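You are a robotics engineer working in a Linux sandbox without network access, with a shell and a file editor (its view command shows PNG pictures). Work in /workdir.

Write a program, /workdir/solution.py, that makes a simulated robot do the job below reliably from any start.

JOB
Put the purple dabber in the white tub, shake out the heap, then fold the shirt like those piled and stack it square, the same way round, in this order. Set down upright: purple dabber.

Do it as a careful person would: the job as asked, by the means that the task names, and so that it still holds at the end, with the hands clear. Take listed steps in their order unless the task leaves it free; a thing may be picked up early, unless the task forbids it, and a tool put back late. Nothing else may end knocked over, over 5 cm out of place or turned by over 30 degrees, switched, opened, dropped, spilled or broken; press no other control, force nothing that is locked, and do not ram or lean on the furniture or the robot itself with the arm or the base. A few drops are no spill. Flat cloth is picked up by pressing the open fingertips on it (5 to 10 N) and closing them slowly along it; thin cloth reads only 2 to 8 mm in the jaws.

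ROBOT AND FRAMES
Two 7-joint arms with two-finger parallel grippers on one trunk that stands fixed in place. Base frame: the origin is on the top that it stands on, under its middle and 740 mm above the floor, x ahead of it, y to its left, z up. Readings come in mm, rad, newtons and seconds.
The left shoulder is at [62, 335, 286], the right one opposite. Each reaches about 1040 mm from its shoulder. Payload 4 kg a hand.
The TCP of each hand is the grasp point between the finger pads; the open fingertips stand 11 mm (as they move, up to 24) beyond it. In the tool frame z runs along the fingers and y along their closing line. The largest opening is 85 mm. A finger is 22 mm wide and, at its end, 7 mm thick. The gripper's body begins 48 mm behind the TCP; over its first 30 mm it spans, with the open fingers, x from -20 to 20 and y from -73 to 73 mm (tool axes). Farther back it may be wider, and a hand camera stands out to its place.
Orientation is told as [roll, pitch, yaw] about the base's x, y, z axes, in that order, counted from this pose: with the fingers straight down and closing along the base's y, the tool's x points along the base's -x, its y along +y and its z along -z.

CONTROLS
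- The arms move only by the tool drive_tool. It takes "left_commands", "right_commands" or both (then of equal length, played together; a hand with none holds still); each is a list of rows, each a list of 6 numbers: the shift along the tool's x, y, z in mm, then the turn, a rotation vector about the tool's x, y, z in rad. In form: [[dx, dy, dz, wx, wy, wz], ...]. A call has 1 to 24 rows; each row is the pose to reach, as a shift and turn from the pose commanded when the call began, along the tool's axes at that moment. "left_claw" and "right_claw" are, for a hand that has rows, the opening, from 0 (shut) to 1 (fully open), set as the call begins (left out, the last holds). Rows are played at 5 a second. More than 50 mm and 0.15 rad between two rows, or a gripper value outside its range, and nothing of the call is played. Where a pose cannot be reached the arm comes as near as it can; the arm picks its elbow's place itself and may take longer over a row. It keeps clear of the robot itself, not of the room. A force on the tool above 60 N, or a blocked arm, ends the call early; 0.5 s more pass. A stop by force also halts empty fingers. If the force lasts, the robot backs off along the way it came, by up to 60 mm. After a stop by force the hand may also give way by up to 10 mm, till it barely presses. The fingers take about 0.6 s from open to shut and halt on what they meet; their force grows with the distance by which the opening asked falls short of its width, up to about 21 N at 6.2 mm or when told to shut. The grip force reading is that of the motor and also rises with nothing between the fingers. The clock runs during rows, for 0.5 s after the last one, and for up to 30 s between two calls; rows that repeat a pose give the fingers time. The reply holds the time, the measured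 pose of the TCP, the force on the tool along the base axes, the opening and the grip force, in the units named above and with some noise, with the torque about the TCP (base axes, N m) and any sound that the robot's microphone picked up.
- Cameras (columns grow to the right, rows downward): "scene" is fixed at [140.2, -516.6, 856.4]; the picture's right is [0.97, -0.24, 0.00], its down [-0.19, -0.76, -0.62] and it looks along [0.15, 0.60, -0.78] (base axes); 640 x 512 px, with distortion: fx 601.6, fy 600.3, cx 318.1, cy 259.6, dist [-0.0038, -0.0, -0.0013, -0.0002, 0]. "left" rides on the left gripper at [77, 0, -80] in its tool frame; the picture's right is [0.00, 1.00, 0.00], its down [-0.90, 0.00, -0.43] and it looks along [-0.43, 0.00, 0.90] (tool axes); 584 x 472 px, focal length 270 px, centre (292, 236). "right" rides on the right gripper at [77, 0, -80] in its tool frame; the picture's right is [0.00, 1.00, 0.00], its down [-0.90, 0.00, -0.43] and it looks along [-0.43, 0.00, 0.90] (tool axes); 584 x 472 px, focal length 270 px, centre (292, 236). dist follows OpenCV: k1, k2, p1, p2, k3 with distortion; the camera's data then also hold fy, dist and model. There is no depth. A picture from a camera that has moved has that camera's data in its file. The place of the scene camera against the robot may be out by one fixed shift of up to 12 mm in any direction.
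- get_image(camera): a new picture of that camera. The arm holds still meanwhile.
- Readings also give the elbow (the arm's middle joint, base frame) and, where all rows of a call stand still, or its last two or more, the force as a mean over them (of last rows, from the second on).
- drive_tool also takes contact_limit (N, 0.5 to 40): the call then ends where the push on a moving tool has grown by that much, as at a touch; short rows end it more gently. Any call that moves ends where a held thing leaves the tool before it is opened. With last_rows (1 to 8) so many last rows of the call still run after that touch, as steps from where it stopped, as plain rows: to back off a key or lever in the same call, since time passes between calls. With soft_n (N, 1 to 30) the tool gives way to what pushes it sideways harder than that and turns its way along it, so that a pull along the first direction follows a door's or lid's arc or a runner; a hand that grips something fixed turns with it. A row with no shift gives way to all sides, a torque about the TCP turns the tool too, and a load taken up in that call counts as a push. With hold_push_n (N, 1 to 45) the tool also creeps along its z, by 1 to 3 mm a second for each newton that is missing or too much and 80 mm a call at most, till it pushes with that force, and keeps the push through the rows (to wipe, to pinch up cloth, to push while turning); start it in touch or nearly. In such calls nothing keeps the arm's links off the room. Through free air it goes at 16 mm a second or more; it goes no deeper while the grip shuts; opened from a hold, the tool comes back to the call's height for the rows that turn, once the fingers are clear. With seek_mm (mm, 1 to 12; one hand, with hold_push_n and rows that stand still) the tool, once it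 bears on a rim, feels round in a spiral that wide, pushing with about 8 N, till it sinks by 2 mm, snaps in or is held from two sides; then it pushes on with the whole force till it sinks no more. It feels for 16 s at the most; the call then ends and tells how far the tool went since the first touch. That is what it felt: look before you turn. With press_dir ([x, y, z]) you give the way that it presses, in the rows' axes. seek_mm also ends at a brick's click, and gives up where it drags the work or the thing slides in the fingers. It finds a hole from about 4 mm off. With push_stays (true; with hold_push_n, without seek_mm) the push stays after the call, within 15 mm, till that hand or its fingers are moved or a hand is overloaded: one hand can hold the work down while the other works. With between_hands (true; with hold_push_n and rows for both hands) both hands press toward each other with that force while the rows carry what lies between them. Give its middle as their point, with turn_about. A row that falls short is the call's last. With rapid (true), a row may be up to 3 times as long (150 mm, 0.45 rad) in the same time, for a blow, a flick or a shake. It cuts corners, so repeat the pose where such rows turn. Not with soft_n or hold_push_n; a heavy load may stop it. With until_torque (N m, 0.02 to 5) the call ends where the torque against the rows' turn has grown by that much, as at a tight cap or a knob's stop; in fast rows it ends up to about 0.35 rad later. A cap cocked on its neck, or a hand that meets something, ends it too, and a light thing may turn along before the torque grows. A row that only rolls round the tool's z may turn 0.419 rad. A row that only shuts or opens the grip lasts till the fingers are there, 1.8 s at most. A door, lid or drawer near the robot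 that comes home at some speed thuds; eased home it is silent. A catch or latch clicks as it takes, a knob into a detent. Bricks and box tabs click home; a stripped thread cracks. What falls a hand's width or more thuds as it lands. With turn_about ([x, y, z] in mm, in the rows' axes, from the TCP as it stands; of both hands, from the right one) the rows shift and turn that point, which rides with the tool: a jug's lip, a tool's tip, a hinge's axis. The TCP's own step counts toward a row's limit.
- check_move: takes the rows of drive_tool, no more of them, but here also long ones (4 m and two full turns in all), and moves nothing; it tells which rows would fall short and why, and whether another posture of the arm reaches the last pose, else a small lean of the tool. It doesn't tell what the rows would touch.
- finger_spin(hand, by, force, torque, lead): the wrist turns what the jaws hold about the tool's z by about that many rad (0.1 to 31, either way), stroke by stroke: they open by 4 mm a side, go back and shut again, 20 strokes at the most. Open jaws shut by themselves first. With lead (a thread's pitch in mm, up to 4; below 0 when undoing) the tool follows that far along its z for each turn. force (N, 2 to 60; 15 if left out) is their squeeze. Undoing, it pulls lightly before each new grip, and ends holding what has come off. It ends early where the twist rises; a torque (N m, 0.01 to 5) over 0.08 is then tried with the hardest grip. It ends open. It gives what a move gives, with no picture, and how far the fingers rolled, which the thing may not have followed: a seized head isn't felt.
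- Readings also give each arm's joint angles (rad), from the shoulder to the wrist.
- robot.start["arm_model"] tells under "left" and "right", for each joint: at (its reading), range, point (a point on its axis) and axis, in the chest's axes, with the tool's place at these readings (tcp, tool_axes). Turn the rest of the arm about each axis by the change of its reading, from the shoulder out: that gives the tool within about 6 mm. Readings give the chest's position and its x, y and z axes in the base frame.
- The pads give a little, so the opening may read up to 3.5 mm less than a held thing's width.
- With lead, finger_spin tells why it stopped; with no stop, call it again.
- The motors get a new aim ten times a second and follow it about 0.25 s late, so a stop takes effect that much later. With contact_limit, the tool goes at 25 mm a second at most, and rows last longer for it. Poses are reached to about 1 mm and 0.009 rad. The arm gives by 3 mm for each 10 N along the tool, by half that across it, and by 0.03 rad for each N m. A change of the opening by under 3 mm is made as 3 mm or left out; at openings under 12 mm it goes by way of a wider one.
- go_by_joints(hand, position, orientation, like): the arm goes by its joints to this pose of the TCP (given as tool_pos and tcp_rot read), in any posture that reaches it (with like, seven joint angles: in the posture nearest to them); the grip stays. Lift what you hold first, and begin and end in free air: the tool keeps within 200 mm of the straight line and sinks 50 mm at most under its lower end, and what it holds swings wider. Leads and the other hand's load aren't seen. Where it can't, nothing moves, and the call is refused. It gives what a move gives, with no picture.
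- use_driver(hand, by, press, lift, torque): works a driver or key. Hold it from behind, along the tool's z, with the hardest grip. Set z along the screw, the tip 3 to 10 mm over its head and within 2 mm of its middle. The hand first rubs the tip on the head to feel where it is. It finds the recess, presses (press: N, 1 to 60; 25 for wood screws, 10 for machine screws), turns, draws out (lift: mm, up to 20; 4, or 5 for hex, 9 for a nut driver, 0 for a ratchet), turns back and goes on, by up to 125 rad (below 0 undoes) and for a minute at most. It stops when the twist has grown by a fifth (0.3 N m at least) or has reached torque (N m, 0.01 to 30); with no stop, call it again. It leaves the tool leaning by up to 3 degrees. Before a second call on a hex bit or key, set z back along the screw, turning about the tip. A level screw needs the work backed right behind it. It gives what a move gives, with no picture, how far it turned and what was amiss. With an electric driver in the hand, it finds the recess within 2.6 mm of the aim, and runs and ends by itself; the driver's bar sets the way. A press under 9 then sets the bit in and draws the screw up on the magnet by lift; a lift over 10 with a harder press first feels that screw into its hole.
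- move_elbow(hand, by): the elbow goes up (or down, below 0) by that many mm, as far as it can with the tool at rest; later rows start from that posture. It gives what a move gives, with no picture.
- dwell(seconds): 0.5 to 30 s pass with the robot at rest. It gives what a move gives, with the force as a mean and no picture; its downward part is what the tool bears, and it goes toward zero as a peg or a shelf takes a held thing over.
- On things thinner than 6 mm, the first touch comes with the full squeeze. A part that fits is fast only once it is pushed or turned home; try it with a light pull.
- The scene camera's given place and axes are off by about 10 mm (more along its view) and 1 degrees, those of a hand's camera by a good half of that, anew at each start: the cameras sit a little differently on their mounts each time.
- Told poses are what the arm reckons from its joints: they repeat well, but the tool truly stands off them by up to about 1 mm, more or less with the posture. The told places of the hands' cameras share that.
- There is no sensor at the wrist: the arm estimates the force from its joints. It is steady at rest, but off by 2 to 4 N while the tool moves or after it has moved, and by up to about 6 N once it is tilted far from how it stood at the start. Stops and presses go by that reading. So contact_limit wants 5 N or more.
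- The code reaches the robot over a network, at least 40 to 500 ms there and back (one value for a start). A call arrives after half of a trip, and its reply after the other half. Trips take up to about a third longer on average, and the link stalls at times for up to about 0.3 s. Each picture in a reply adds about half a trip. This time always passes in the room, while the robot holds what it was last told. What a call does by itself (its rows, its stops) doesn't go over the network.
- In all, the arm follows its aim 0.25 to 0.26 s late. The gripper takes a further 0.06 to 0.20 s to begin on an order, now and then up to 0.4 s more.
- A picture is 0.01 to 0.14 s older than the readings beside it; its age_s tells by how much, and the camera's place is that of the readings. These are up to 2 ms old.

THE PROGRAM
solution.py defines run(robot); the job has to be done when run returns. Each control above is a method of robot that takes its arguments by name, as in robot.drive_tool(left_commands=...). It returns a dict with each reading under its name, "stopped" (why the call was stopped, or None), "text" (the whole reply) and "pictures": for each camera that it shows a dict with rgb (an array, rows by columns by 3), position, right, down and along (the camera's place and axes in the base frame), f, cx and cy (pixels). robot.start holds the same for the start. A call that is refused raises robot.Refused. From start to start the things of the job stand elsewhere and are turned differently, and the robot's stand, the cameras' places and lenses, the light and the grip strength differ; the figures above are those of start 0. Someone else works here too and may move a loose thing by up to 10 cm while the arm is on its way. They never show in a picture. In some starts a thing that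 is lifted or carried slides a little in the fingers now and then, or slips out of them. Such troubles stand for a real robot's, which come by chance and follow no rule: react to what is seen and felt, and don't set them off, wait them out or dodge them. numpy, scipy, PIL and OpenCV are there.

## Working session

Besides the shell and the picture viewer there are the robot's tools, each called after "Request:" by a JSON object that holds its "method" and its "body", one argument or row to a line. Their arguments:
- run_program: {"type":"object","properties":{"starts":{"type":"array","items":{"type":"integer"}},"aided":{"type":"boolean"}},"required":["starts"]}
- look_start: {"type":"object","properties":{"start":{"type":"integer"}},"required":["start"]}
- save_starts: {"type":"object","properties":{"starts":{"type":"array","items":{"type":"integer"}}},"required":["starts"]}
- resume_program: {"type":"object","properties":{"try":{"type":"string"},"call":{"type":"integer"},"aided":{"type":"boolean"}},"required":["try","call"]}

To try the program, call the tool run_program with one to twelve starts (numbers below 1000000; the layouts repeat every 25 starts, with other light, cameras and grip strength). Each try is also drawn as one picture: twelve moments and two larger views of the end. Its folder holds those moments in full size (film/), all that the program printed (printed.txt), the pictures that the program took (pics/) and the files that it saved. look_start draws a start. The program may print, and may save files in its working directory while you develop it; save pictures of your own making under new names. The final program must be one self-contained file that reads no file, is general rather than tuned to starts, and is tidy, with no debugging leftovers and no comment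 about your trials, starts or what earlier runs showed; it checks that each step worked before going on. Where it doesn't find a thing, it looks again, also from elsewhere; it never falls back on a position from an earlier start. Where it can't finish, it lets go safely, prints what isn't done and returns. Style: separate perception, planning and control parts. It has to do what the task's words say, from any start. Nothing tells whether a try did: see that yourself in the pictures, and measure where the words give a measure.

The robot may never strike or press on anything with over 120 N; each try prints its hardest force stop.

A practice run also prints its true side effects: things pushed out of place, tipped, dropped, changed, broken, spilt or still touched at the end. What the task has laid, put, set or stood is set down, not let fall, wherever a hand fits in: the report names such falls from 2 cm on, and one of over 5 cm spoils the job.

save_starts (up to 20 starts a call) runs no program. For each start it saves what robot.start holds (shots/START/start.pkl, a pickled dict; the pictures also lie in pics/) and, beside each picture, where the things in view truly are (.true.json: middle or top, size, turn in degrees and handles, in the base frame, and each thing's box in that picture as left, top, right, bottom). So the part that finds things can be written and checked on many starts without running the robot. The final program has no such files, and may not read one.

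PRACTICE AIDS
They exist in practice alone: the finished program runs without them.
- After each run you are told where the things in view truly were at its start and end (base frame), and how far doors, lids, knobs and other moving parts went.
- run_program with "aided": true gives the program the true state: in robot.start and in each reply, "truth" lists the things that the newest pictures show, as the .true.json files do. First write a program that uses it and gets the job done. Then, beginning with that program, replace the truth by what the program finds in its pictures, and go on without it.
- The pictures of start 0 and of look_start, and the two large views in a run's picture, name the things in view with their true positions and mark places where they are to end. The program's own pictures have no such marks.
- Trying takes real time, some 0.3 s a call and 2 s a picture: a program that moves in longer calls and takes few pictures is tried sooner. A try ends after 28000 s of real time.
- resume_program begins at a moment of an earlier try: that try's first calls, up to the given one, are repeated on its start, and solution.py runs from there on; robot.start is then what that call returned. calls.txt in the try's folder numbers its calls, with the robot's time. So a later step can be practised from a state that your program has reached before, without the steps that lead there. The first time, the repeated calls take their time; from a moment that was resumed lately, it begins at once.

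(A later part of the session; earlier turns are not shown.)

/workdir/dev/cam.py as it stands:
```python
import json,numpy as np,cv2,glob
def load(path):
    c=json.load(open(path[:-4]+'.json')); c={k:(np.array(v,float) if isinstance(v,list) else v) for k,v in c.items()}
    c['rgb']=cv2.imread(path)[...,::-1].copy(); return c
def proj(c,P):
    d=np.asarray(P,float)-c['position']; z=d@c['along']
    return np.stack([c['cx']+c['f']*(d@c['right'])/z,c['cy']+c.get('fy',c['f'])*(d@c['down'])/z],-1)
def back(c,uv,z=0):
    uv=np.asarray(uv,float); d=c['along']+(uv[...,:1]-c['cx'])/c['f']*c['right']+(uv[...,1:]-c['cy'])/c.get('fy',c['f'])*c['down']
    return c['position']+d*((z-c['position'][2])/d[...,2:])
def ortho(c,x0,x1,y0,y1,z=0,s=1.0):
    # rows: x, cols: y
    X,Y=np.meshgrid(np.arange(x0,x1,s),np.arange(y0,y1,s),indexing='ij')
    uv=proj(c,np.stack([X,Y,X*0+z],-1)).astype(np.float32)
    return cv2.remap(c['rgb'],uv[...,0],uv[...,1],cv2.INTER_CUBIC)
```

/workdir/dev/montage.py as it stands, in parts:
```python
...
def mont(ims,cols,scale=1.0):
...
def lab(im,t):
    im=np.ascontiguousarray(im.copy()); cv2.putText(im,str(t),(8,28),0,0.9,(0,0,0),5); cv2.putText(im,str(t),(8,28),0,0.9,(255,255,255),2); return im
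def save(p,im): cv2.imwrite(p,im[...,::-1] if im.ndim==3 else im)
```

Request:
{"method": "run_program", "body": {
  "starts": [187,188,189,190,191,192,193,194,195,196,197,198],
  "aided": false
}}

```text
start 187: the program ran to its end; ended at 262 s after 104 calls; force stops 0; side effects: none; picture: runs/044_start187/film.png
truly, at the start (base frame, mm): purple dabber middle [413.0, 108.0, 25.0], turned 115.0 degrees; dabber tub top [415.0, -404.0, 4.0], turned 92.0 degrees; yellow painting shirt middle [257.0, -283.0, 32.0], its own corners (two of the hem, then the upper outer ends) [[258.0, -234.0, 1.0], [277.0, -296.0, 1.0], [302.0, -359.0, 1.0], [199.0, -239.0, 1.0]], the middle of its top edge [277.0, -319.0, 34.0], 19% lying open; orange dabber middle [383.0, -374.0, 29.0], turned 92.0 degrees; white tub middle [415.0, -404.0, 20.0], turned 92.0 degrees
truly, at the end (base frame, mm): purple dabber middle [428.0, -415.0, 29.0], turned 88.0 degrees; dabber tub top [415.0, -404.0, 4.0], turned 92.0 degrees; yellow painting shirt middle [310.0, 321.0, 58.0], its own corners (two of the hem, then the upper outer ends) [[225.0, 298.0, 47.0], [218.0, 321.0, 47.0], [309.0, 304.0, 70.0], [294.0, 308.0, 47.0]], the middle of its top edge [197.0, 301.0, 56.0], 27% lying open; folded blue painting shirt middle [308.0, 315.0, 35.0], turned 103.0 degrees; orange dabber middle [383.0, -374.0, 29.0], turned 92.0 degrees; folded red painting shirt middle [301.0, 307.0, 14.0], turned 102.0 degrees; white tub middle [415.0, -404.0, 20.0], turned 92.0 degrees; shirt tray middle [305.0, 313.0, 7.0], turned 102.0 degrees

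start 188: the program ran to its end; ended at 303 s after 108 calls; force stops 0; side effects: none; picture: runs/044_start188/film.png
truly, at the start (base frame, mm): purple dabber middle [451.0, 278.0, 25.0], turned 86.0 degrees; dabber tub top [445.0, -89.0, 4.0], turned 74.0 degrees; yellow painting shirt middle [220.0, -171.0, 32.0], its own corners (two of the hem, then the upper outer ends) [[231.0, -124.0, 1.0], [237.0, -189.0, 1.0], [248.0, -255.0, 1.0], [173.0, -116.0, 1.0]], the middle of its top edge [233.0, -211.0, 34.0], 19% lying open; orange dabber middle [424.0, -50.0, 29.0], turned 74.0 degrees; white tub middle [445.0, -89.0, 20.0], turned 74.0 degrees; folded blue painting shirt middle [334.0, 460.0, 35.0], turned 79.0 degrees; folded red painting shirt middle [328.0, 466.0, 14.0], turned 78.0 degrees
truly, at the end (base frame, mm): purple dabber middle [457.0, -112.0, 29.0], turned 73.0 degrees; dabber tub top [445.0, -94.0, 4.0], turned 76.0 degrees; yellow painting shirt middle [338.0, 456.0, 58.0], its own corners (two of the hem, then the upper outer ends) [[237.0, 432.0, 47.0], [262.0, 471.0, 47.0], [338.0, 426.0, 51.0], [302.0, 482.0, 66.0]], the middle of its top edge [232.0, 489.0, 50.0], 28% lying open; folded blue painting shirt middle [334.0, 460.0, 35.0], turned 79.0 degrees; folded red painting shirt middle [328.0, 466.0, 14.0], turned 78.0 degrees

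start 189: the program ran to its end; ended at 276 s after 104 calls; force stops 0; side effects: none; picture: runs/044_start189/film.png
truly, at the start (base frame, mm): purple dabber middle [346.0, 246.0, 25.0], turned 56.0 degrees; dabber tub top [329.0, -282.0, 4.0], turned 59.0 degrees; yellow painting shirt middle [106.0, -153.0, 32.0], its own corners (two of the hem, then the upper outer ends) [[105.0, -104.0, 1.0], [127.0, -166.0, 1.0], [153.0, -228.0, 1.0], [47.0, -110.0, 1.0]], the middle of its top edge [127.0, -189.0, 34.0], 19% lying open; orange dabber middle [319.0, -240.0, 29.0], turned 59.0 degrees; white tub middle [329.0, -282.0, 20.0], turned 59.0 degrees
truly, at the end (base frame, mm): purple dabber middle [331.0, -297.0, 29.0], turned 25.0 degrees; dabber tub top [330.0, -282.0, 4.0], turned 59.0 degrees; yellow painting shirt middle [298.0, 457.0, 56.0], its own corners (two of the hem, then the upper outer ends) [[211.0, 455.0, 47.0], [229.0, 494.0, 50.0], [280.0, 437.0, 59.0], [290.0, 467.0, 54.0]], the middle of its top edge [182.0, 457.0, 47.0], 29% lying open; orange dabber middle [319.0, -240.0, 29.0], turned 59.0 degrees; white tub middle [330.0, -282.0, 20.0], turned 59.0 degrees; folded blue painting shirt middle [282.0, 446.0, 35.0], turned 84.0 degrees; folded red painting shirt middle [276.0, 451.0, 14.0], turned 83.0 degrees

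start 190: the program ran to its end; ended at 276 s after 112 calls; force stops 0; side effects: none; picture: runs/044_start190/film.png
truly, at the start (base frame, mm): purple dabber middle [427.0, 211.0, 25.0], turned 61.0 degrees; dabber tub top [448.0, -219.0, 4.0], turned 84.0 degrees; yellow painting shirt middle [222.0, -159.0, 32.0], its own corners (two of the hem, then the upper outer ends) [[250.0, -119.0, 1.0], [231.0, -182.0, 1.0], [217.0, -247.0, 1.0], [198.0, -90.0, 1.0]], the middle of its top edge [219.0, -201.0, 34.0], 19% lying open; orange dabber middle [420.0, -185.0, 29.0], turned 84.0 degrees; white tub middle [448.0, -219.0, 20.0], turned 84.0 degrees
truly, at the end (base frame, mm): purple dabber middle [458.0, -236.0, 29.0], turned 39.0 degrees; dabber tub top [448.0, -219.0, 4.0], turned 84.0 degrees; yellow painting shirt middle [311.0, 402.0, 59.0], its own corners (two of the hem, then the upper outer ends) [[225.0, 370.0, 47.0], [240.0, 401.0, 49.0], [283.0, 369.0, 47.0], [312.0, 395.0, 67.0]], the middle of its top edge [200.0, 397.0, 47.0], 28% lying open; folded blue painting shirt middle [305.0, 406.0, 35.0], turned 94.0 degrees; orange dabber middle [420.0, -185.0, 29.0], turned 84.0 degrees; white tub middle [448.0, -219.0, 20.0], turned 84.0 degrees; folded red painting shirt middle [296.0, 402.0, 14.0], turned 93.0 degrees; shirt tray middle [302.0, 404.0, 7.0], turned 94.0 degrees

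start 191: the program ran to its end; ended at 323 s after 123 calls; force stops 0; side effects: none; picture: runs/044_start191/film.png
truly, at the start (base frame, mm): purple dabber middle [442.0, 209.0, 25.0], turned 50.0 degrees; dabber tub top [479.0, -259.0, 4.0], turned 93.0 degrees; yellow painting shirt middle [218.0, -165.0, 32.0], its own corners (two of the hem, then the upper outer ends) [[215.0, -116.0, 1.0], [239.0, -177.0, 1.0], [267.0, -238.0, 1.0], [157.0, -125.0, 1.0]], the middle of its top edge [241.0, -200.0, 34.0], 19% lying open; orange dabber middle [447.0, -230.0, 29.0], turned 93.0 degrees; white tub middle [479.0, -259.0, 20.0], turned 93.0 degrees; folded blue painting shirt middle [382.0, 431.0, 35.0], turned 87.0 degrees; folded red painting shirt middle [375.0, 433.0, 14.0], turned 86.0 degrees; shirt tray middle [379.0, 429.0, 7.0], turned 87.0 degrees
truly, at the end (base frame, mm): purple dabber middle [485.0, -268.0, 29.0], turned 40.0 degrees; dabber tub top [479.0, -259.0, 4.0], turned 93.0 degrees; yellow painting shirt middle [380.0, 433.0, 59.0], its own corners (two of the hem, then the upper outer ends) [[278.0, 401.0, 47.0], [297.0, 434.0, 47.0], [364.0, 410.0, 47.0], [376.0, 443.0, 61.0]], the middle of its top edge [266.0, 449.0, 52.0], 28% lying open; orange dabber middle [447.0, -230.0, 29.0], turned 93.0 degrees; folded blue painting shirt middle [382.0, 431.0, 35.0], turned 87.0 degrees; white tub middle [479.0, -259.0, 20.0], turned 93.0 degrees; folded red painting shirt middle [375.0, 433.0, 14.0], turned 86.0 degrees; shirt tray middle [379.0, 429.0, 7.0], turned 87.0 degrees

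start 192: the program ran to its end; ended at 305 s after 116 calls; force stops 0; side effects: none; picture: runs/044_start192/film.png
truly, at the start (base frame, mm): purple dabber middle [454.0, 223.0, 25.0], turned 81.0 degrees; dabber tub top [389.0, -314.0, 4.0], turned 71.0 degrees; yellow painting shirt middle [174.0, -166.0, 32.0], its own corners (two of the hem, then the upper outer ends) [[181.0, -118.0, 1.0], [192.0, -183.0, 1.0], [208.0, -248.0, 1.0], [122.0, -115.0, 1.0]], the middle of its top edge [189.0, -205.0, 34.0], 19% lying open; white tub middle [389.0, -314.0, 20.0], turned 71.0 degrees; orange dabber middle [370.0, -274.0, 29.0], turned 71.0 degrees
truly, at the end (base frame, mm): purple dabber middle [392.0, -325.0, 29.0], turned 44.0 degrees; dabber tub top [389.0, -314.0, 4.0], turned 71.0 degrees; yellow painting shirt middle [308.0, 415.0, 58.0], its own corners (two of the hem, then the upper outer ends) [[225.0, 384.0, 47.0], [236.0, 409.0, 50.0], [305.0, 389.0, 46.0], [281.0, 419.0, 66.0]], the middle of its top edge [192.0, 390.0, 46.0], 29% lying open; orange dabber middle [370.0, -274.0, 29.0], turned 71.0 degrees; white tub middle [389.0, -314.0, 20.0], turned 71.0 degrees; folded blue painting shirt middle [302.0, 419.0, 35.0], turned 102.0 degrees; folded red painting shirt middle [295.0, 411.0, 14.0], turned 101.0 degrees; shirt tray middle [300.0, 417.0, 7.0], turned 101.0 degrees

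start 193: the program ran to its end; ended at 298 s after 111 calls; force stops 0; side effects: none; picture: runs/044_start193/film.png
truly, at the start (base frame, mm): purple dabber middle [463.0, 217.0, 25.0], turned 109.0 degrees; dabber tub top [347.0, -353.0, 4.0], turned 111.0 degrees; yellow painting shirt middle [177.0, -162.0, 32.0], its own corners (two of the hem, then the upper outer ends) [[196.0, -117.0, 1.0], [188.0, -182.0, 1.0], [189.0, -249.0, 1.0], [140.0, -99.0, 1.0]], the middle of its top edge [182.0, -203.0, 34.0], 19% lying open; white tub middle [347.0, -353.0, 20.0], turned 111.0 degrees; orange dabber middle [307.0, -335.0, 29.0], turned 111.0 degrees
truly, at the end (base frame, mm): purple dabber middle [364.0, -361.0, 29.0], turned 101.0 degrees; dabber tub top [347.0, -353.0, 4.0], turned 111.0 degrees; yellow painting shirt middle [342.0, 427.0, 58.0], its own corners (two of the hem, then the upper outer ends) [[227.0, 443.0, 47.0], [276.0, 491.0, 47.0], [332.0, 410.0, 52.0], [338.0, 456.0, 55.0]], the middle of its top edge [249.0, 478.0, 57.0], 28% lying open; orange dabber middle [307.0, -335.0, 29.0], turned 111.0 degrees; folded blue painting shirt middle [337.0, 431.0, 35.0], turned 62.0 degrees; white tub middle [347.0, -353.0, 20.0], turned 111.0 degrees; folded red painting shirt middle [333.0, 428.0, 14.0], turned 61.0 degrees; shirt tray middle [333.0, 431.0, 7.0], turned 62.0 degrees

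start 194: the program ran to its end; ended at 313 s after 125 calls; force stops 0; side effects: none; picture: runs/044_start194/film.png
truly, at the start (base frame, mm): purple dabber middle [426.0, 208.0, 25.0], turned 71.0 degrees; dabber tub top [441.0, -332.0, 4.0], turned 56.0 degrees; yellow painting shirt middle [187.0, -201.0, 32.0], its own corners (two of the hem, then the upper outer ends) [[191.0, -152.0, 1.0], [206.0, -216.0, 1.0], [227.0, -279.0, 1.0], [132.0, -153.0, 1.0]], the middle of its top edge [205.0, -238.0, 34.0], 19% lying open; white tub middle [441.0, -332.0, 20.0], turned 56.0 degrees; orange dabber middle [433.0, -289.0, 29.0], turned 56.0 degrees
truly, at the end (base frame, mm): purple dabber middle [445.0, -348.0, 29.0], turned 56.0 degrees; dabber tub top [441.0, -332.0, 4.0], turned 56.0 degrees; yellow painting shirt middle [334.0, 414.0, 59.0], its own corners (two of the hem, then the upper outer ends) [[244.0, 386.0, 48.0], [259.0, 418.0, 47.0], [327.0, 382.0, 47.0], [312.0, 429.0, 63.0]], the middle of its top edge [221.0, 425.0, 53.0], 27% lying open; orange dabber middle [433.0, -289.0, 29.0], turned 56.0 degrees; folded blue painting shirt middle [322.0, 417.0, 35.0], turned 91.0 degrees; white tub middle [441.0, -332.0, 20.0], turned 56.0 degrees; folded red painting shirt middle [315.0, 416.0, 14.0], turned 90.0 degrees; shirt tray middle [319.0, 416.0, 7.0], turned 90.0 degrees

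start 195: the program ran to its end; ended at 288 s after 111 calls; force stops 0; side effects: none; picture: runs/044_start195/film.png
truly, at the start (base frame, mm): purple dabber middle [415.0, 199.0, 25.0], turned 81.0 degrees; dabber tub top [459.0, -176.0, 4.0], turned 103.0 degrees; yellow painting shirt middle [220.0, -208.0, 32.0], its own corners (two of the hem, then the upper outer ends) [[254.0, -173.0, 1.0], [225.0, -232.0, 1.0], [200.0, -294.0, 1.0], [208.0, -136.0, 1.0]], the middle of its top edge [209.0, -249.0, 34.0], 19% lying open; orange dabber middle [421.0, -153.0, 29.0], turned 103.0 degrees; white tub middle [459.0, -176.0, 20.0], turned 103.0 degrees; folded blue painting shirt middle [307.0, 424.0, 35.0], turned 81.0 degrees; folded red painting shirt middle [301.0, 431.0, 14.0], turned 80.0 degrees; shirt tray middle [304.0, 423.0, 7.0], turned 81.0 degrees
truly, at the end (base frame, mm): purple dabber middle [469.0, -185.0, 29.0], turned 63.0 degrees; dabber tub top [459.0, -176.0, 4.0], turned 103.0 degrees; yellow painting shirt middle [315.0, 424.0, 58.0], its own corners (two of the hem, then the upper outer ends) [[214.0, 404.0, 47.0], [235.0, 452.0, 47.0], [310.0, 415.0, 47.0], [292.0, 448.0, 62.0]], the middle of its top edge [206.0, 448.0, 50.0], 29% lying open; folded blue painting shirt middle [307.0, 424.0, 35.0], turned 81.0 degrees; orange dabber middle [421.0, -153.0, 29.0], turned 103.0 degrees; white tub middle [459.0, -176.0, 20.0], turned 103.0 degrees; folded red painting shirt middle [301.0, 431.0, 14.0], turned 80.0 degrees; shirt tray middle [304.0, 423.0, 7.0], turned 81.0 degrees

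start 196: the program ran to its end; ended at 377 s after 148 calls; force stops 0; side effects: none; picture: runs/044_start196/film.png
truly, at the start (base frame, mm): purple dabber middle [459.0, 235.0, 25.0], turned 91.0 degrees; dabber tub top [432.0, -143.0, 4.0], turned 86.0 degrees; yellow painting shirt middle [195.0, -200.0, 32.0], its own corners (two of the hem, then the upper outer ends) [[228.0, -165.0, 1.0], [200.0, -224.0, 1.0], [176.0, -286.0, 1.0], [182.0, -128.0, 1.0]], the middle of its top edge [185.0, -241.0, 34.0], 19% lying open; orange dabber middle [403.0, -110.0, 29.0], turned 86.0 degrees; white tub middle [432.0, -143.0, 20.0], turned 86.0 degrees; folded blue painting shirt middle [308.0, 401.0, 35.0], turned 92.0 degrees; folded red painting shirt middle [299.0, 399.0, 14.0], turned 91.0 degrees
truly, at the end (base frame, mm): purple dabber middle [439.0, -153.0, 29.0], turned 71.0 degrees; dabber tub top [432.0, -143.0, 4.0], turned 86.0 degrees; yellow painting shirt middle [317.0, 398.0, 58.0], its own corners (two of the hem, then the upper outer ends) [[214.0, 355.0, 47.0], [238.0, 407.0, 47.0], [298.0, 376.0, 46.0], [308.0, 413.0, 59.0]], the middle of its top edge [207.0, 393.0, 52.0], 27% lying open; folded blue painting shirt middle [308.0, 401.0, 35.0], turned 92.0 degrees; folded red painting shirt middle [299.0, 399.0, 14.0], turned 91.0 degrees; white tub middle [432.0, -143.0, 20.0], turned 86.0 degrees; orange dabber middle [403.0, -110.0, 29.0], turned 86.0 degrees; shirt tray middle [305.0, 399.0, 7.0], turned 91.0 degrees

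start 197: the program ran to its end; ended at 283 s after 108 calls; force stops 0; side effects: none; picture: runs/044_start197/film.png
truly, at the start (base frame, mm): purple dabber middle [391.0, 259.0, 25.0], turned 74.0 degrees; dabber tub top [407.0, -197.0, 4.0], turned 88.0 degrees; yellow painting shirt middle [203.0, -142.0, 32.0], its own corners (two of the hem, then the upper outer ends) [[207.0, -93.0, 1.0], [222.0, -157.0, 1.0], [243.0, -220.0, 1.0], [148.0, -94.0, 1.0]], the middle of its top edge [221.0, -179.0, 34.0], 19% lying open; white tub middle [407.0, -197.0, 20.0], turned 88.0 degrees; orange dabber middle [377.0, -165.0, 29.0], turned 88.0 degrees; folded blue painting shirt middle [325.0, 460.0, 35.0], turned 105.0 degrees; folded red painting shirt middle [318.0, 453.0, 14.0], turned 104.0 degrees; shirt tray middle [322.0, 458.0, 7.0], turned 104.0 degrees
truly, at the end (base frame, mm): purple dabber middle [418.0, -210.0, 29.0], turned 54.0 degrees; dabber tub top [407.0, -197.0, 4.0], turned 88.0 degrees; yellow painting shirt middle [330.0, 460.0, 57.0], its own corners (two of the hem, then the upper outer ends) [[243.0, 404.0, 47.0], [251.0, 456.0, 47.0], [328.0, 431.0, 52.0], [288.0, 483.0, 55.0]], the middle of its top edge [221.0, 429.0, 47.0], 29% lying open; orange dabber middle [377.0, -165.0, 29.0], turned 88.0 degrees; white tub middle [407.0, -197.0, 20.0], turned 88.0 degrees; folded blue painting shirt middle [325.0, 460.0, 35.0], turned 105.0 degrees; folded red painting shirt middle [318.0, 453.0, 14.0], turned 104.0 degrees

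start 198: the program ran to its end; ended at 324 s after 116 calls; force stops 0; side effects: none; picture: runs/044_start198/film.png
truly, at the start (base frame, mm): purple dabber middle [432.0, 244.0, 25.0], turned 87.0 degrees; dabber tub top [332.0, -339.0, 4.0], turned 75.0 degrees; yellow painting shirt middle [204.0, -205.0, 32.0], its own corners (two of the hem, then the upper outer ends) [[214.0, -157.0, 1.0], [221.0, -223.0, 1.0], [233.0, -288.0, 1.0], [156.0, -150.0, 1.0]], the middle of its top edge [217.0, -245.0, 34.0], 19% lying open; white tub middle [332.0, -339.0, 20.0], turned 75.0 degrees; orange dabber middle [310.0, -301.0, 29.0], turned 75.0 degrees
truly, at the end (base frame, mm): purple dabber middle [344.0, -357.0, 29.0], turned 60.0 degrees; dabber tub top [332.0, -339.0, 4.0], turned 75.0 degrees; yellow painting shirt middle [384.0, 429.0, 57.0], its own corners (two of the hem, then the upper outer ends) [[312.0, 400.0, 51.0], [300.0, 443.0, 47.0], [369.0, 414.0, 52.0], [349.0, 442.0, 64.0]], the middle of its top edge [269.0, 399.0, 47.0], 31% lying open; orange dabber middle [310.0, -301.0, 29.0], turned 75.0 degrees; folded blue painting shirt middle [377.0, 433.0, 35.0], turned 103.0 degrees; white tub middle [332.0, -339.0, 20.0], turned 75.0 degrees; folded red painting shirt middle [369.0, 425.0, 14.0], turned 102.0 degrees; shirt tray middle [374.0, 431.0, 7.0], turned 102.0 degrees
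```

```bash
cd /workdir && for d in runs/044_*; do echo "== $d: $(cat $d/printed.txt | head -5)"; done; cd dev; cat fin2.py; python3 fin2.py 044 187:308,315,103 188:334,460,79 189:282,446,84 190:305,406,94 191:382,431,87 192:302,419,102 193:337,431,62 194:322,417,91 195:307,424,81 196:308,401,92 197:325,460,105 198:377,433,103
```

```text
== runs/044_start187: 
== runs/044_start188: 
== runs/044_start189: 
== runs/044_start190: 
== runs/044_start191: 
== runs/044_start192: 
== runs/044_start193: 
== runs/044_start194: 
== runs/044_start195: 
== runs/044_start196: 
== runs/044_start197: 
== runs/044_start198: 
"""fin2.py RUN 'start:x,y,yaw' ... : the last look at the pile, rectified about the true place of the top piled shirt"""
import sys,glob,json
from cam import *; from montage import *
import sol
ims=[]
for a in sys.argv[2:]:
    s,p=a.split(':'); x,y,yaw=map(float,p.split(',')); h=yaw-90
    d=f'/workdir/runs/{sys.argv[1]}_start{s}'
    fs=sorted(glob.glob(d+'/pics/*_left.png')+glob.glob(d+'/pics/*_right.png'),key=lambda f:int(f.split('/')[-1].split('_')[0]))
    def off(f):
        c=load(f); return np.linalg.norm(proj(c,[x,y,60])-(292,165))
    f=min(fs[-3:],key=off); c=load(f); hand=f.split('_')[-1][:-4]
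    pads=[load(g) for g in fs if g.endswith(hand+'.png') and not g.split('/')[-1].startswith('000')][:3]
    sh=sol.camera_shift(pads); v=sol.View(c,sh,[]); c['position']=v.place
    pile=sol.Block(sol.Frame(sol.vec(x,y),h),(229,189),46); o=sol.find_shirt(v,61,pile); half=np.array(pile.size)/2
    ends=np.array(o.ends(pile.frame,np.linspace(-.8,.8,15)*half[1])); sides=np.array(o.sides(pile.frame,np.linspace(-.8,.8,15)*half[0]))
    E=np.array([np.percentile(e*g,75) for pr in(ends,sides) for e,g in zip(pr,(-1,1))]).reshape(2,2); P=pile.frame.local(o.points)
    print(s,'size',E.sum(1).round(),'edges beyond pile',(E-half[:,None]).ravel().round(),'sticks out',(np.c_[-P.min(0),P.max(0)]-E).ravel().round())
    sc=0.6; R=190
    im=ortho(c,int(x)-R,int(x)+R,int(y)-R,int(y)+R,60,sc).copy()
    n=im.shape[0]; M=cv2.getRotationMatrix2D((n/2,n/2),-h,1); im=cv2.warpAffine(im,M,(n,n))
    for g,col in ((0,(0,0,255)),(25,(255,0,0))):
        cv2.rectangle(im,(int(n/2-(94.5+g)/sc),int(n/2-(114.5+g)/sc)),(int(n/2+(94.5+g)/sc),int(n/2+(114.5+g)/sc)),col,1)
    ims.append(lab(im,s))
save('/workdir/viz/t.png',mont(ims,min(len(ims),4),0.65))
187 size [221. 186.] edges beyond pile [-1. -7. -5.  2.] sticks out [5. 3. 1. 1.]
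188 size [221. 195.] edges beyond pile [-2. -6. 14. -8.] sticks out [8. 1. 1. 3.]
189 size [225. 196.] edges beyond pile [-11.   7.  -7.  15.] sticks out [7. 1. 1. 6.]
190 size [225. 187.] edges beyond pile [-2. -2.  4. -6.] sticks out [10.  1.  1.  2.]
191 size [234. 187.] edges beyond pile [ 9. -4.  4. -6.] sticks out [6. 0. 3. 1.]
192 size [233. 195.] edges beyond pile [ 6. -2.  9. -3.] sticks out [2. 3. 2. 1.]
193 size [221. 197.] edges beyond pile [-5. -3.  7.  1.] sticks out [7. 3. 3. 1.]
194 size [226. 185.] edges beyond pile [-8.  5.  4. -8.] sticks out [9. 1. 2. 1.]
195 size [219. 201.] edges beyond pile [-7. -3.  6.  6.] sticks out [6. 1. 2. 1.]
196 size [223. 195.] edges beyond pile [-5. -1. 10. -4.] sticks out [8. 2. 4. 3.]
197 size [226. 198.] edges beyond pile [-6.  3.  4.  5.] sticks out [8. 2. 1. 4.]
198 size [228. 204.] edges beyond pile [-1. -0. 13.  2.] sticks out [6. 1. 1. 4.]
```

View /workdir/viz/t.png

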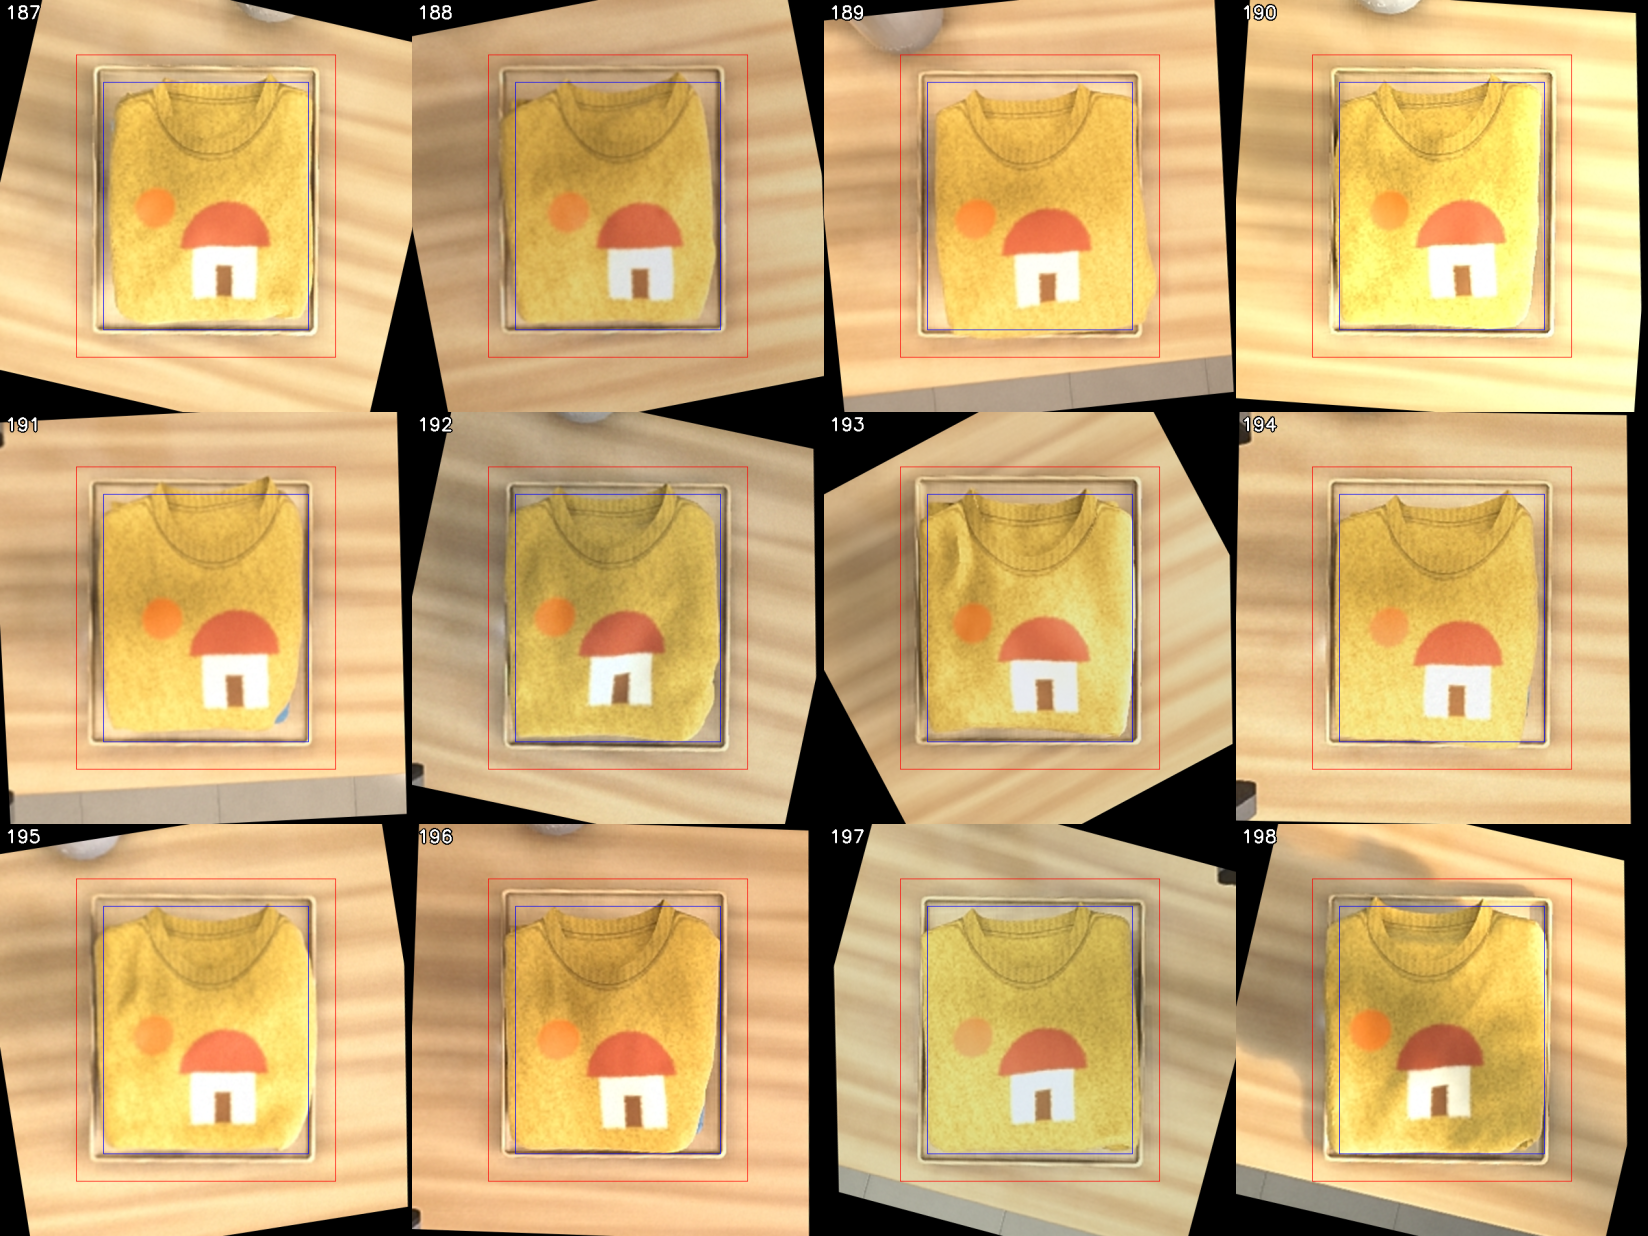

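```bash
cd /workdir && ls runs/044_start196 && head -20 runs/044_start196/calls.txt && for d in runs/044_*; do echo "== $d: pics $(ls $d/pics/*.png | wc -l) rapid $(grep -c -i rapid $d/calls.txt) stops: $(grep -i -E 'stop|left the tool|slid|refus' $d/calls.txt | cut -c1-160 | head -5)"; done
```

```text
calls.txt
film
film.png
pics
printed.txt
solution.py
1 8.4 s go_by_joints
2 16.4 s go_by_joints
3 16.7 s get_image
4 17.7 s get_image
5 22.0 s drive_tool
6 25.0 s drive_tool
7 25.4 s get_image
8 29.2 s drive_tool
9 31.0 s drive_tool
10 31.4 s get_image
11 36.1 s drive_tool
12 36.5 s get_image
13 38.6 s drive_tool
14 41.2 s drive_tool
15 42.6 s drive_tool
16 46.9 s drive_tool
17 47.2 s get_image
18 51.9 s drive_tool
19 53.3 s drive_tool
20 54.7 s drive_tool
== runs/044_start187: pics 17 rapid 0 stops: 
== runs/044_start188: pics 17 rapid 0 stops: 
== runs/044_start189: pics 17 rapid 0 stops: 
== runs/044_start190: pics 17 rapid 0 stops: 
== runs/044_start191: pics 20 rapid 0 stops: 
== runs/044_start192: pics 17 rapid 0 stops: 
== runs/044_start193: pics 17 rapid 0 stops: 
== runs/044_start194: pics 20 rapid 0 stops: 
== runs/044_start195: pics 17 rapid 0 stops: 
== runs/044_start196: pics 18 rapid 0 stops: 
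== runs/044_start197: pics 17 rapid 0 stops: 
== runs/044_start198: pics 17 rapid 0 stops: 
```

View /workdir/runs/044_start196/film.png

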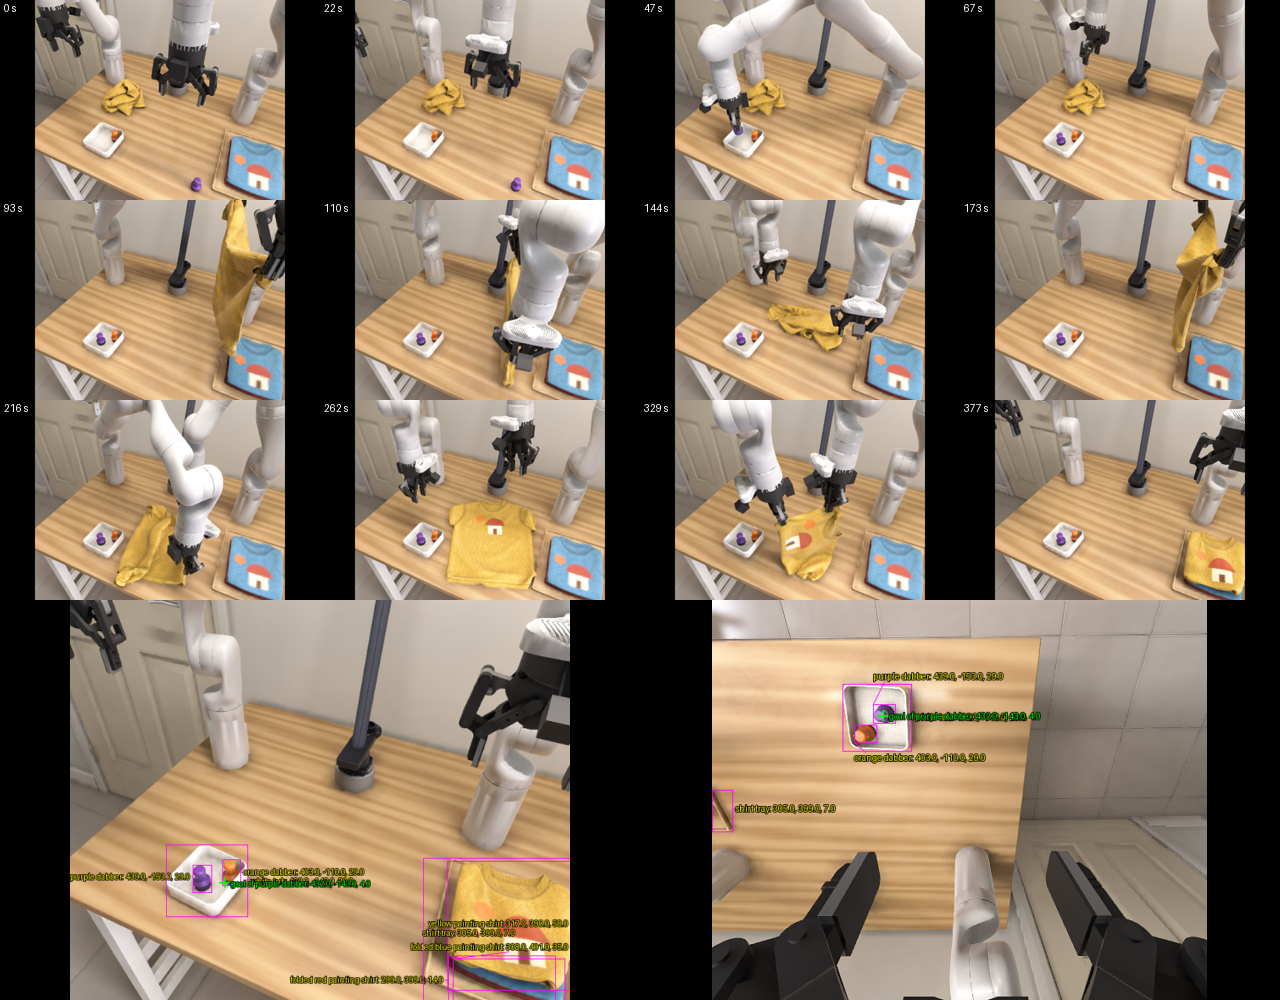

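View /workdir/runs/044_start188/film.png

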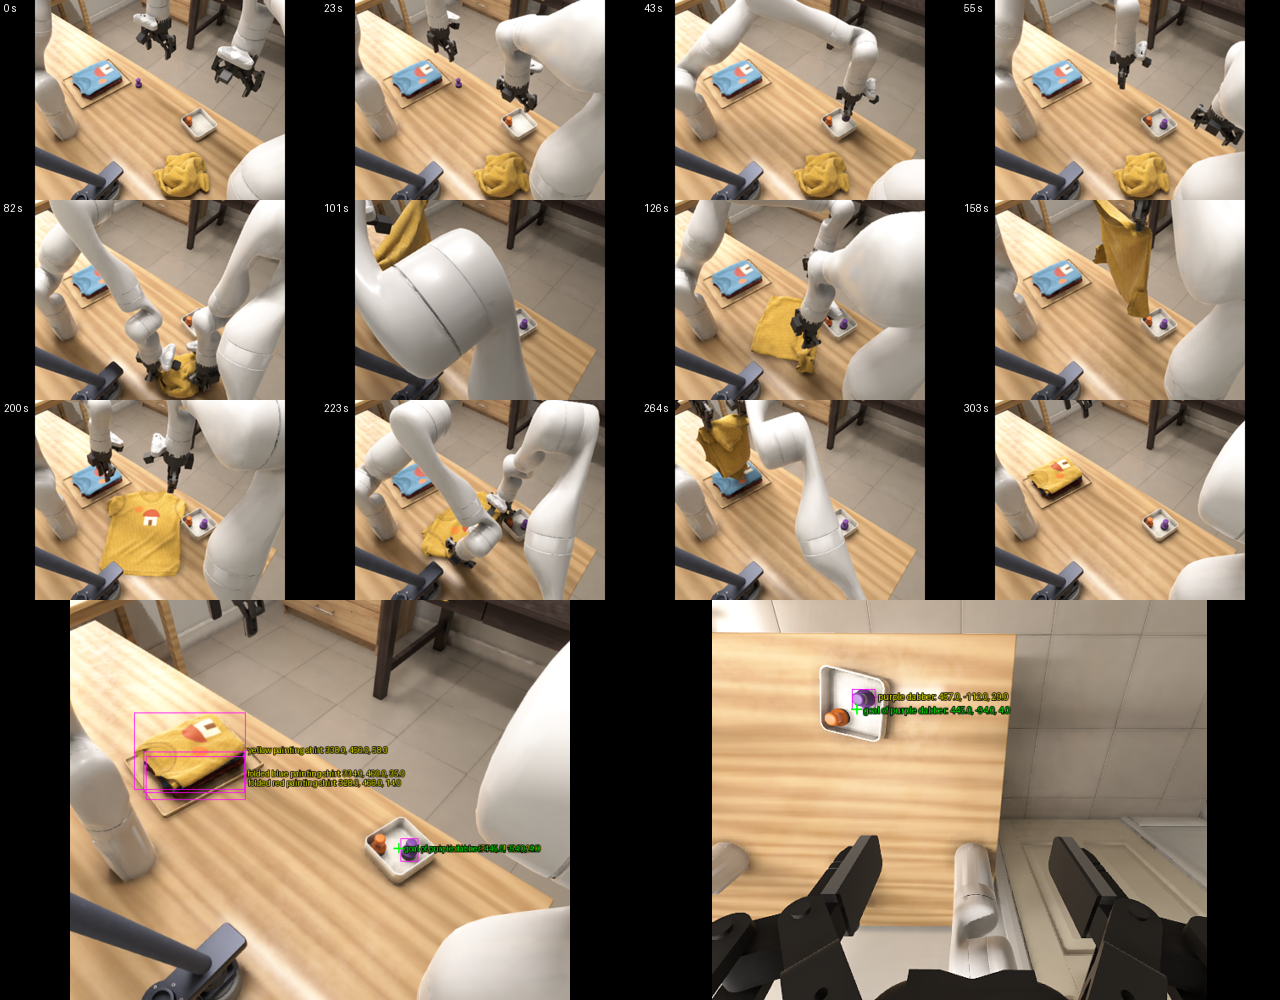

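```bash
cd /workdir && for s in 190 191 194; do echo "== $s"; ls runs/044_start$s/pics/*.png | xargs -n1 basename | tr '\n' ' '; echo; head -45 runs/044_start$s/calls.txt | awk '{printf "%s:%s(%s) ", $1,$4,$2}'; echo; done; cat dev/montage.py
```

```text
== 190
000_left.png 000_right.png 000_scene.png 005_left.png 006_right.png 010_left.png 014_left.png 018_right.png 024_right.png 033_left.png 036_left.png 067_left.png 090_right.png 108_left.png 111_left.png 136_left.png 138_right.png 
1:go_by_joints(7.5) 2:go_by_joints(15.2) 3:get_image(15.3) 4:get_image(15.9) 5:drive_tool(20.1) 6:drive_tool(22.6) 7:get_image(22.7) 8:drive_tool(26.6) 9:drive_tool(28.6) 10:get_image(28.7) 11:drive_tool(31.9) 12:drive_tool(34.1) 13:get_image(34.2) 14:drive_tool(36.7) 15:drive_tool(39.1) 16:drive_tool(40.3) 17:drive_tool(45.2) 18:get_image(45.3) 19:drive_tool(49.8) 20:drive_tool(50.8) 21:drive_tool(52.0) 22:drive_tool(54.6) 23:drive_tool(56.8) 24:get_image(56.9) 25:drive_tool(59.9) 26:drive_tool(61.5) 27:get_image(61.6) 28:drive_tool(68.3) 29:drive_tool(70.9) 30:move_elbow(72.2) 31:drive_tool(73.8) 32:drive_tool(79.4) 33:drive_tool(82.7) 34:drive_tool(87.3) 35:move_elbow(89.1) 36:drive_tool(90.2) 37:drive_tool(91.7) 38:drive_tool(92.7) 39:drive_tool(93.5) 40:drive_tool(94.2) 41:drive_tool(95.0) 42:drive_tool(97.2) 43:drive_tool(100.2) 44:move_elbow(101.6) 45:drive_tool(103.7) 
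== 191
000_left.png 000_right.png 000_scene.png 005_left.png 006_right.png 008_right.png 012_right.png 015_right.png 022_left.png 027_left.png 031_right.png 037_right.png 045_left.png 048_left.png 079_left.png 098_left.png 121_left.png 126_left.png 148_left.png 151_right.png 
1:go_by_joints(8.1) 2:go_by_joints(16.0) 3:get_image(16.0) 4:get_image(16.8) 5:drive_tool(20.3) 6:get_image(20.5) 7:drive_tool(24.4) 8:drive_tool(26.4) 9:get_image(26.4) 10:drive_tool(30.4) 11:get_image(30.4) 12:drive_tool(31.8) 13:drive_tool(33.1) 14:drive_tool(36.3) 15:drive_tool(38.9) 16:drive_tool(41.3) 17:get_image(41.4) 18:drive_tool(44.8) 19:drive_tool(47.6) 20:get_image(47.6) 21:drive_tool(51.7) 22:drive_tool(54.6) 23:get_image(54.7) 24:drive_tool(56.0) 25:drive_tool(58.4) 26:drive_tool(59.6) 27:drive_tool(63.7) 28:get_image(63.8) 29:drive_tool(68.1) 30:drive_tool(69.1) 31:drive_tool(70.4) 32:drive_tool(73.6) 33:drive_tool(76.6) 34:get_image(76.6) 35:drive_tool(79.8) 36:drive_tool(81.3) 37:get_image(81.4) 38:drive_tool(87.3) 39:drive_tool(90.7) 40:move_elbow(91.9) 41:drive_tool(93.4) 42:drive_tool(99.0) 43:drive_tool(101.8) 44:drive_tool(104.6) 45:move_elbow(106.1) 
== 194
000_left.png 000_right.png 000_scene.png 005_left.png 006_right.png 010_right.png 014_right.png 016_right.png 028_right.png 032_right.png 034_right.png 041_right.png 048_right.png 052_right.png 081_left.png 102_left.png 124_left.png 129_left.png 150_left.png 153_right.png 
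1:go_by_joints(8.1) 2:go_by_joints(15.6) 3:get_image(15.7) 4:get_image(16.4) 5:drive_tool(19.5) 6:drive_tool(21.0) 7:get_image(21.1) 8:drive_tool(25.1) 9:drive_tool(27.4) 10:get_image(27.5) 11:drive_tool(32.2) 12:get_image(32.2) 13:drive_tool(33.8) 14:drive_tool(36.2) 15:drive_tool(37.4) 16:drive_tool(40.0) 17:drive_tool(41.1) 18:drive_tool(42.5) 19:drive_tool(45.2) 20:drive_tool(46.8) 21:get_image(46.9) 22:drive_tool(50.0) 23:drive_tool(52.0) 24:get_image(52.0) 25:drive_tool(55.6) 26:get_image(55.7) 27:drive_tool(57.8) 28:drive_tool(60.1) 29:drive_tool(61.3) 30:drive_tool(65.4) 31:get_image(65.4) 32:drive_tool(69.1) 33:drive_tool(70.3) 34:drive_tool(71.5) 35:drive_tool(72.7) 36:drive_tool(74.9) 37:get_image(75.0) 38:drive_tool(77.3) 39:drive_tool(79.1) 40:get_image(79.2) 41:drive_tool(86.4) 42:drive_tool(89.4) 43:move_elbow(90.4) 44:drive_tool(92.0) 45:drive_tool(94.0) 
import pickle,sys,numpy as np,cv2
def mont(ims,cols,scale=1.0):
    ims=[cv2.resize(i,None,fx=scale,fy=scale,interpolation=cv2.INTER_AREA if scale<1 else cv2.INTER_CUBIC) for i in ims]
    h=max(i.shape[0] for i in ims); w=max(i.shape[1] for i in ims)
    rows=(len(ims)+cols-1)//cols
    o=np.zeros((rows*h,cols*w,3),np.uint8)
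    for k,i in enumerate(ims):
        if i.ndim==2: i=np.dstack([i]*3)
        o[(k//cols)*h:(k//cols)*h+i.shape[0],(k%cols)*w:(k%cols)*w+i.shape[1]]=i
    return o
def lab(im,t):
    im=np.ascontiguousarray(im.copy()); cv2.putText(im,str(t),(8,28),0,0.9,(0,0,0),5); cv2.putText(im,str(t),(8,28),0,0.9,(255,255,255),2); return im
def save(p,im): cv2.imwrite(p,im[...,::-1] if im.ndim==3 else im)
```

```bash
cd /workdir/dev && python3 - <<'E'
from montage import *
ims=[]
for s,names in ((191,'008_right 012_right 015_right 022_left 027_left 031_right 037_right 045_left'),(194,'010_right 014_right 016_right 028_right 032_right 034_right 041_right 048_right')):
    for n in names.split():
        ims.append(lab(cv2.imread(f'/workdir/runs/044_start{s}/pics/{n}.png')[...,::-1],f'{s} {n}'))
save('/workdir/viz/t.png',mont(ims,4,0.7))
E
```

```text
(no output)
```

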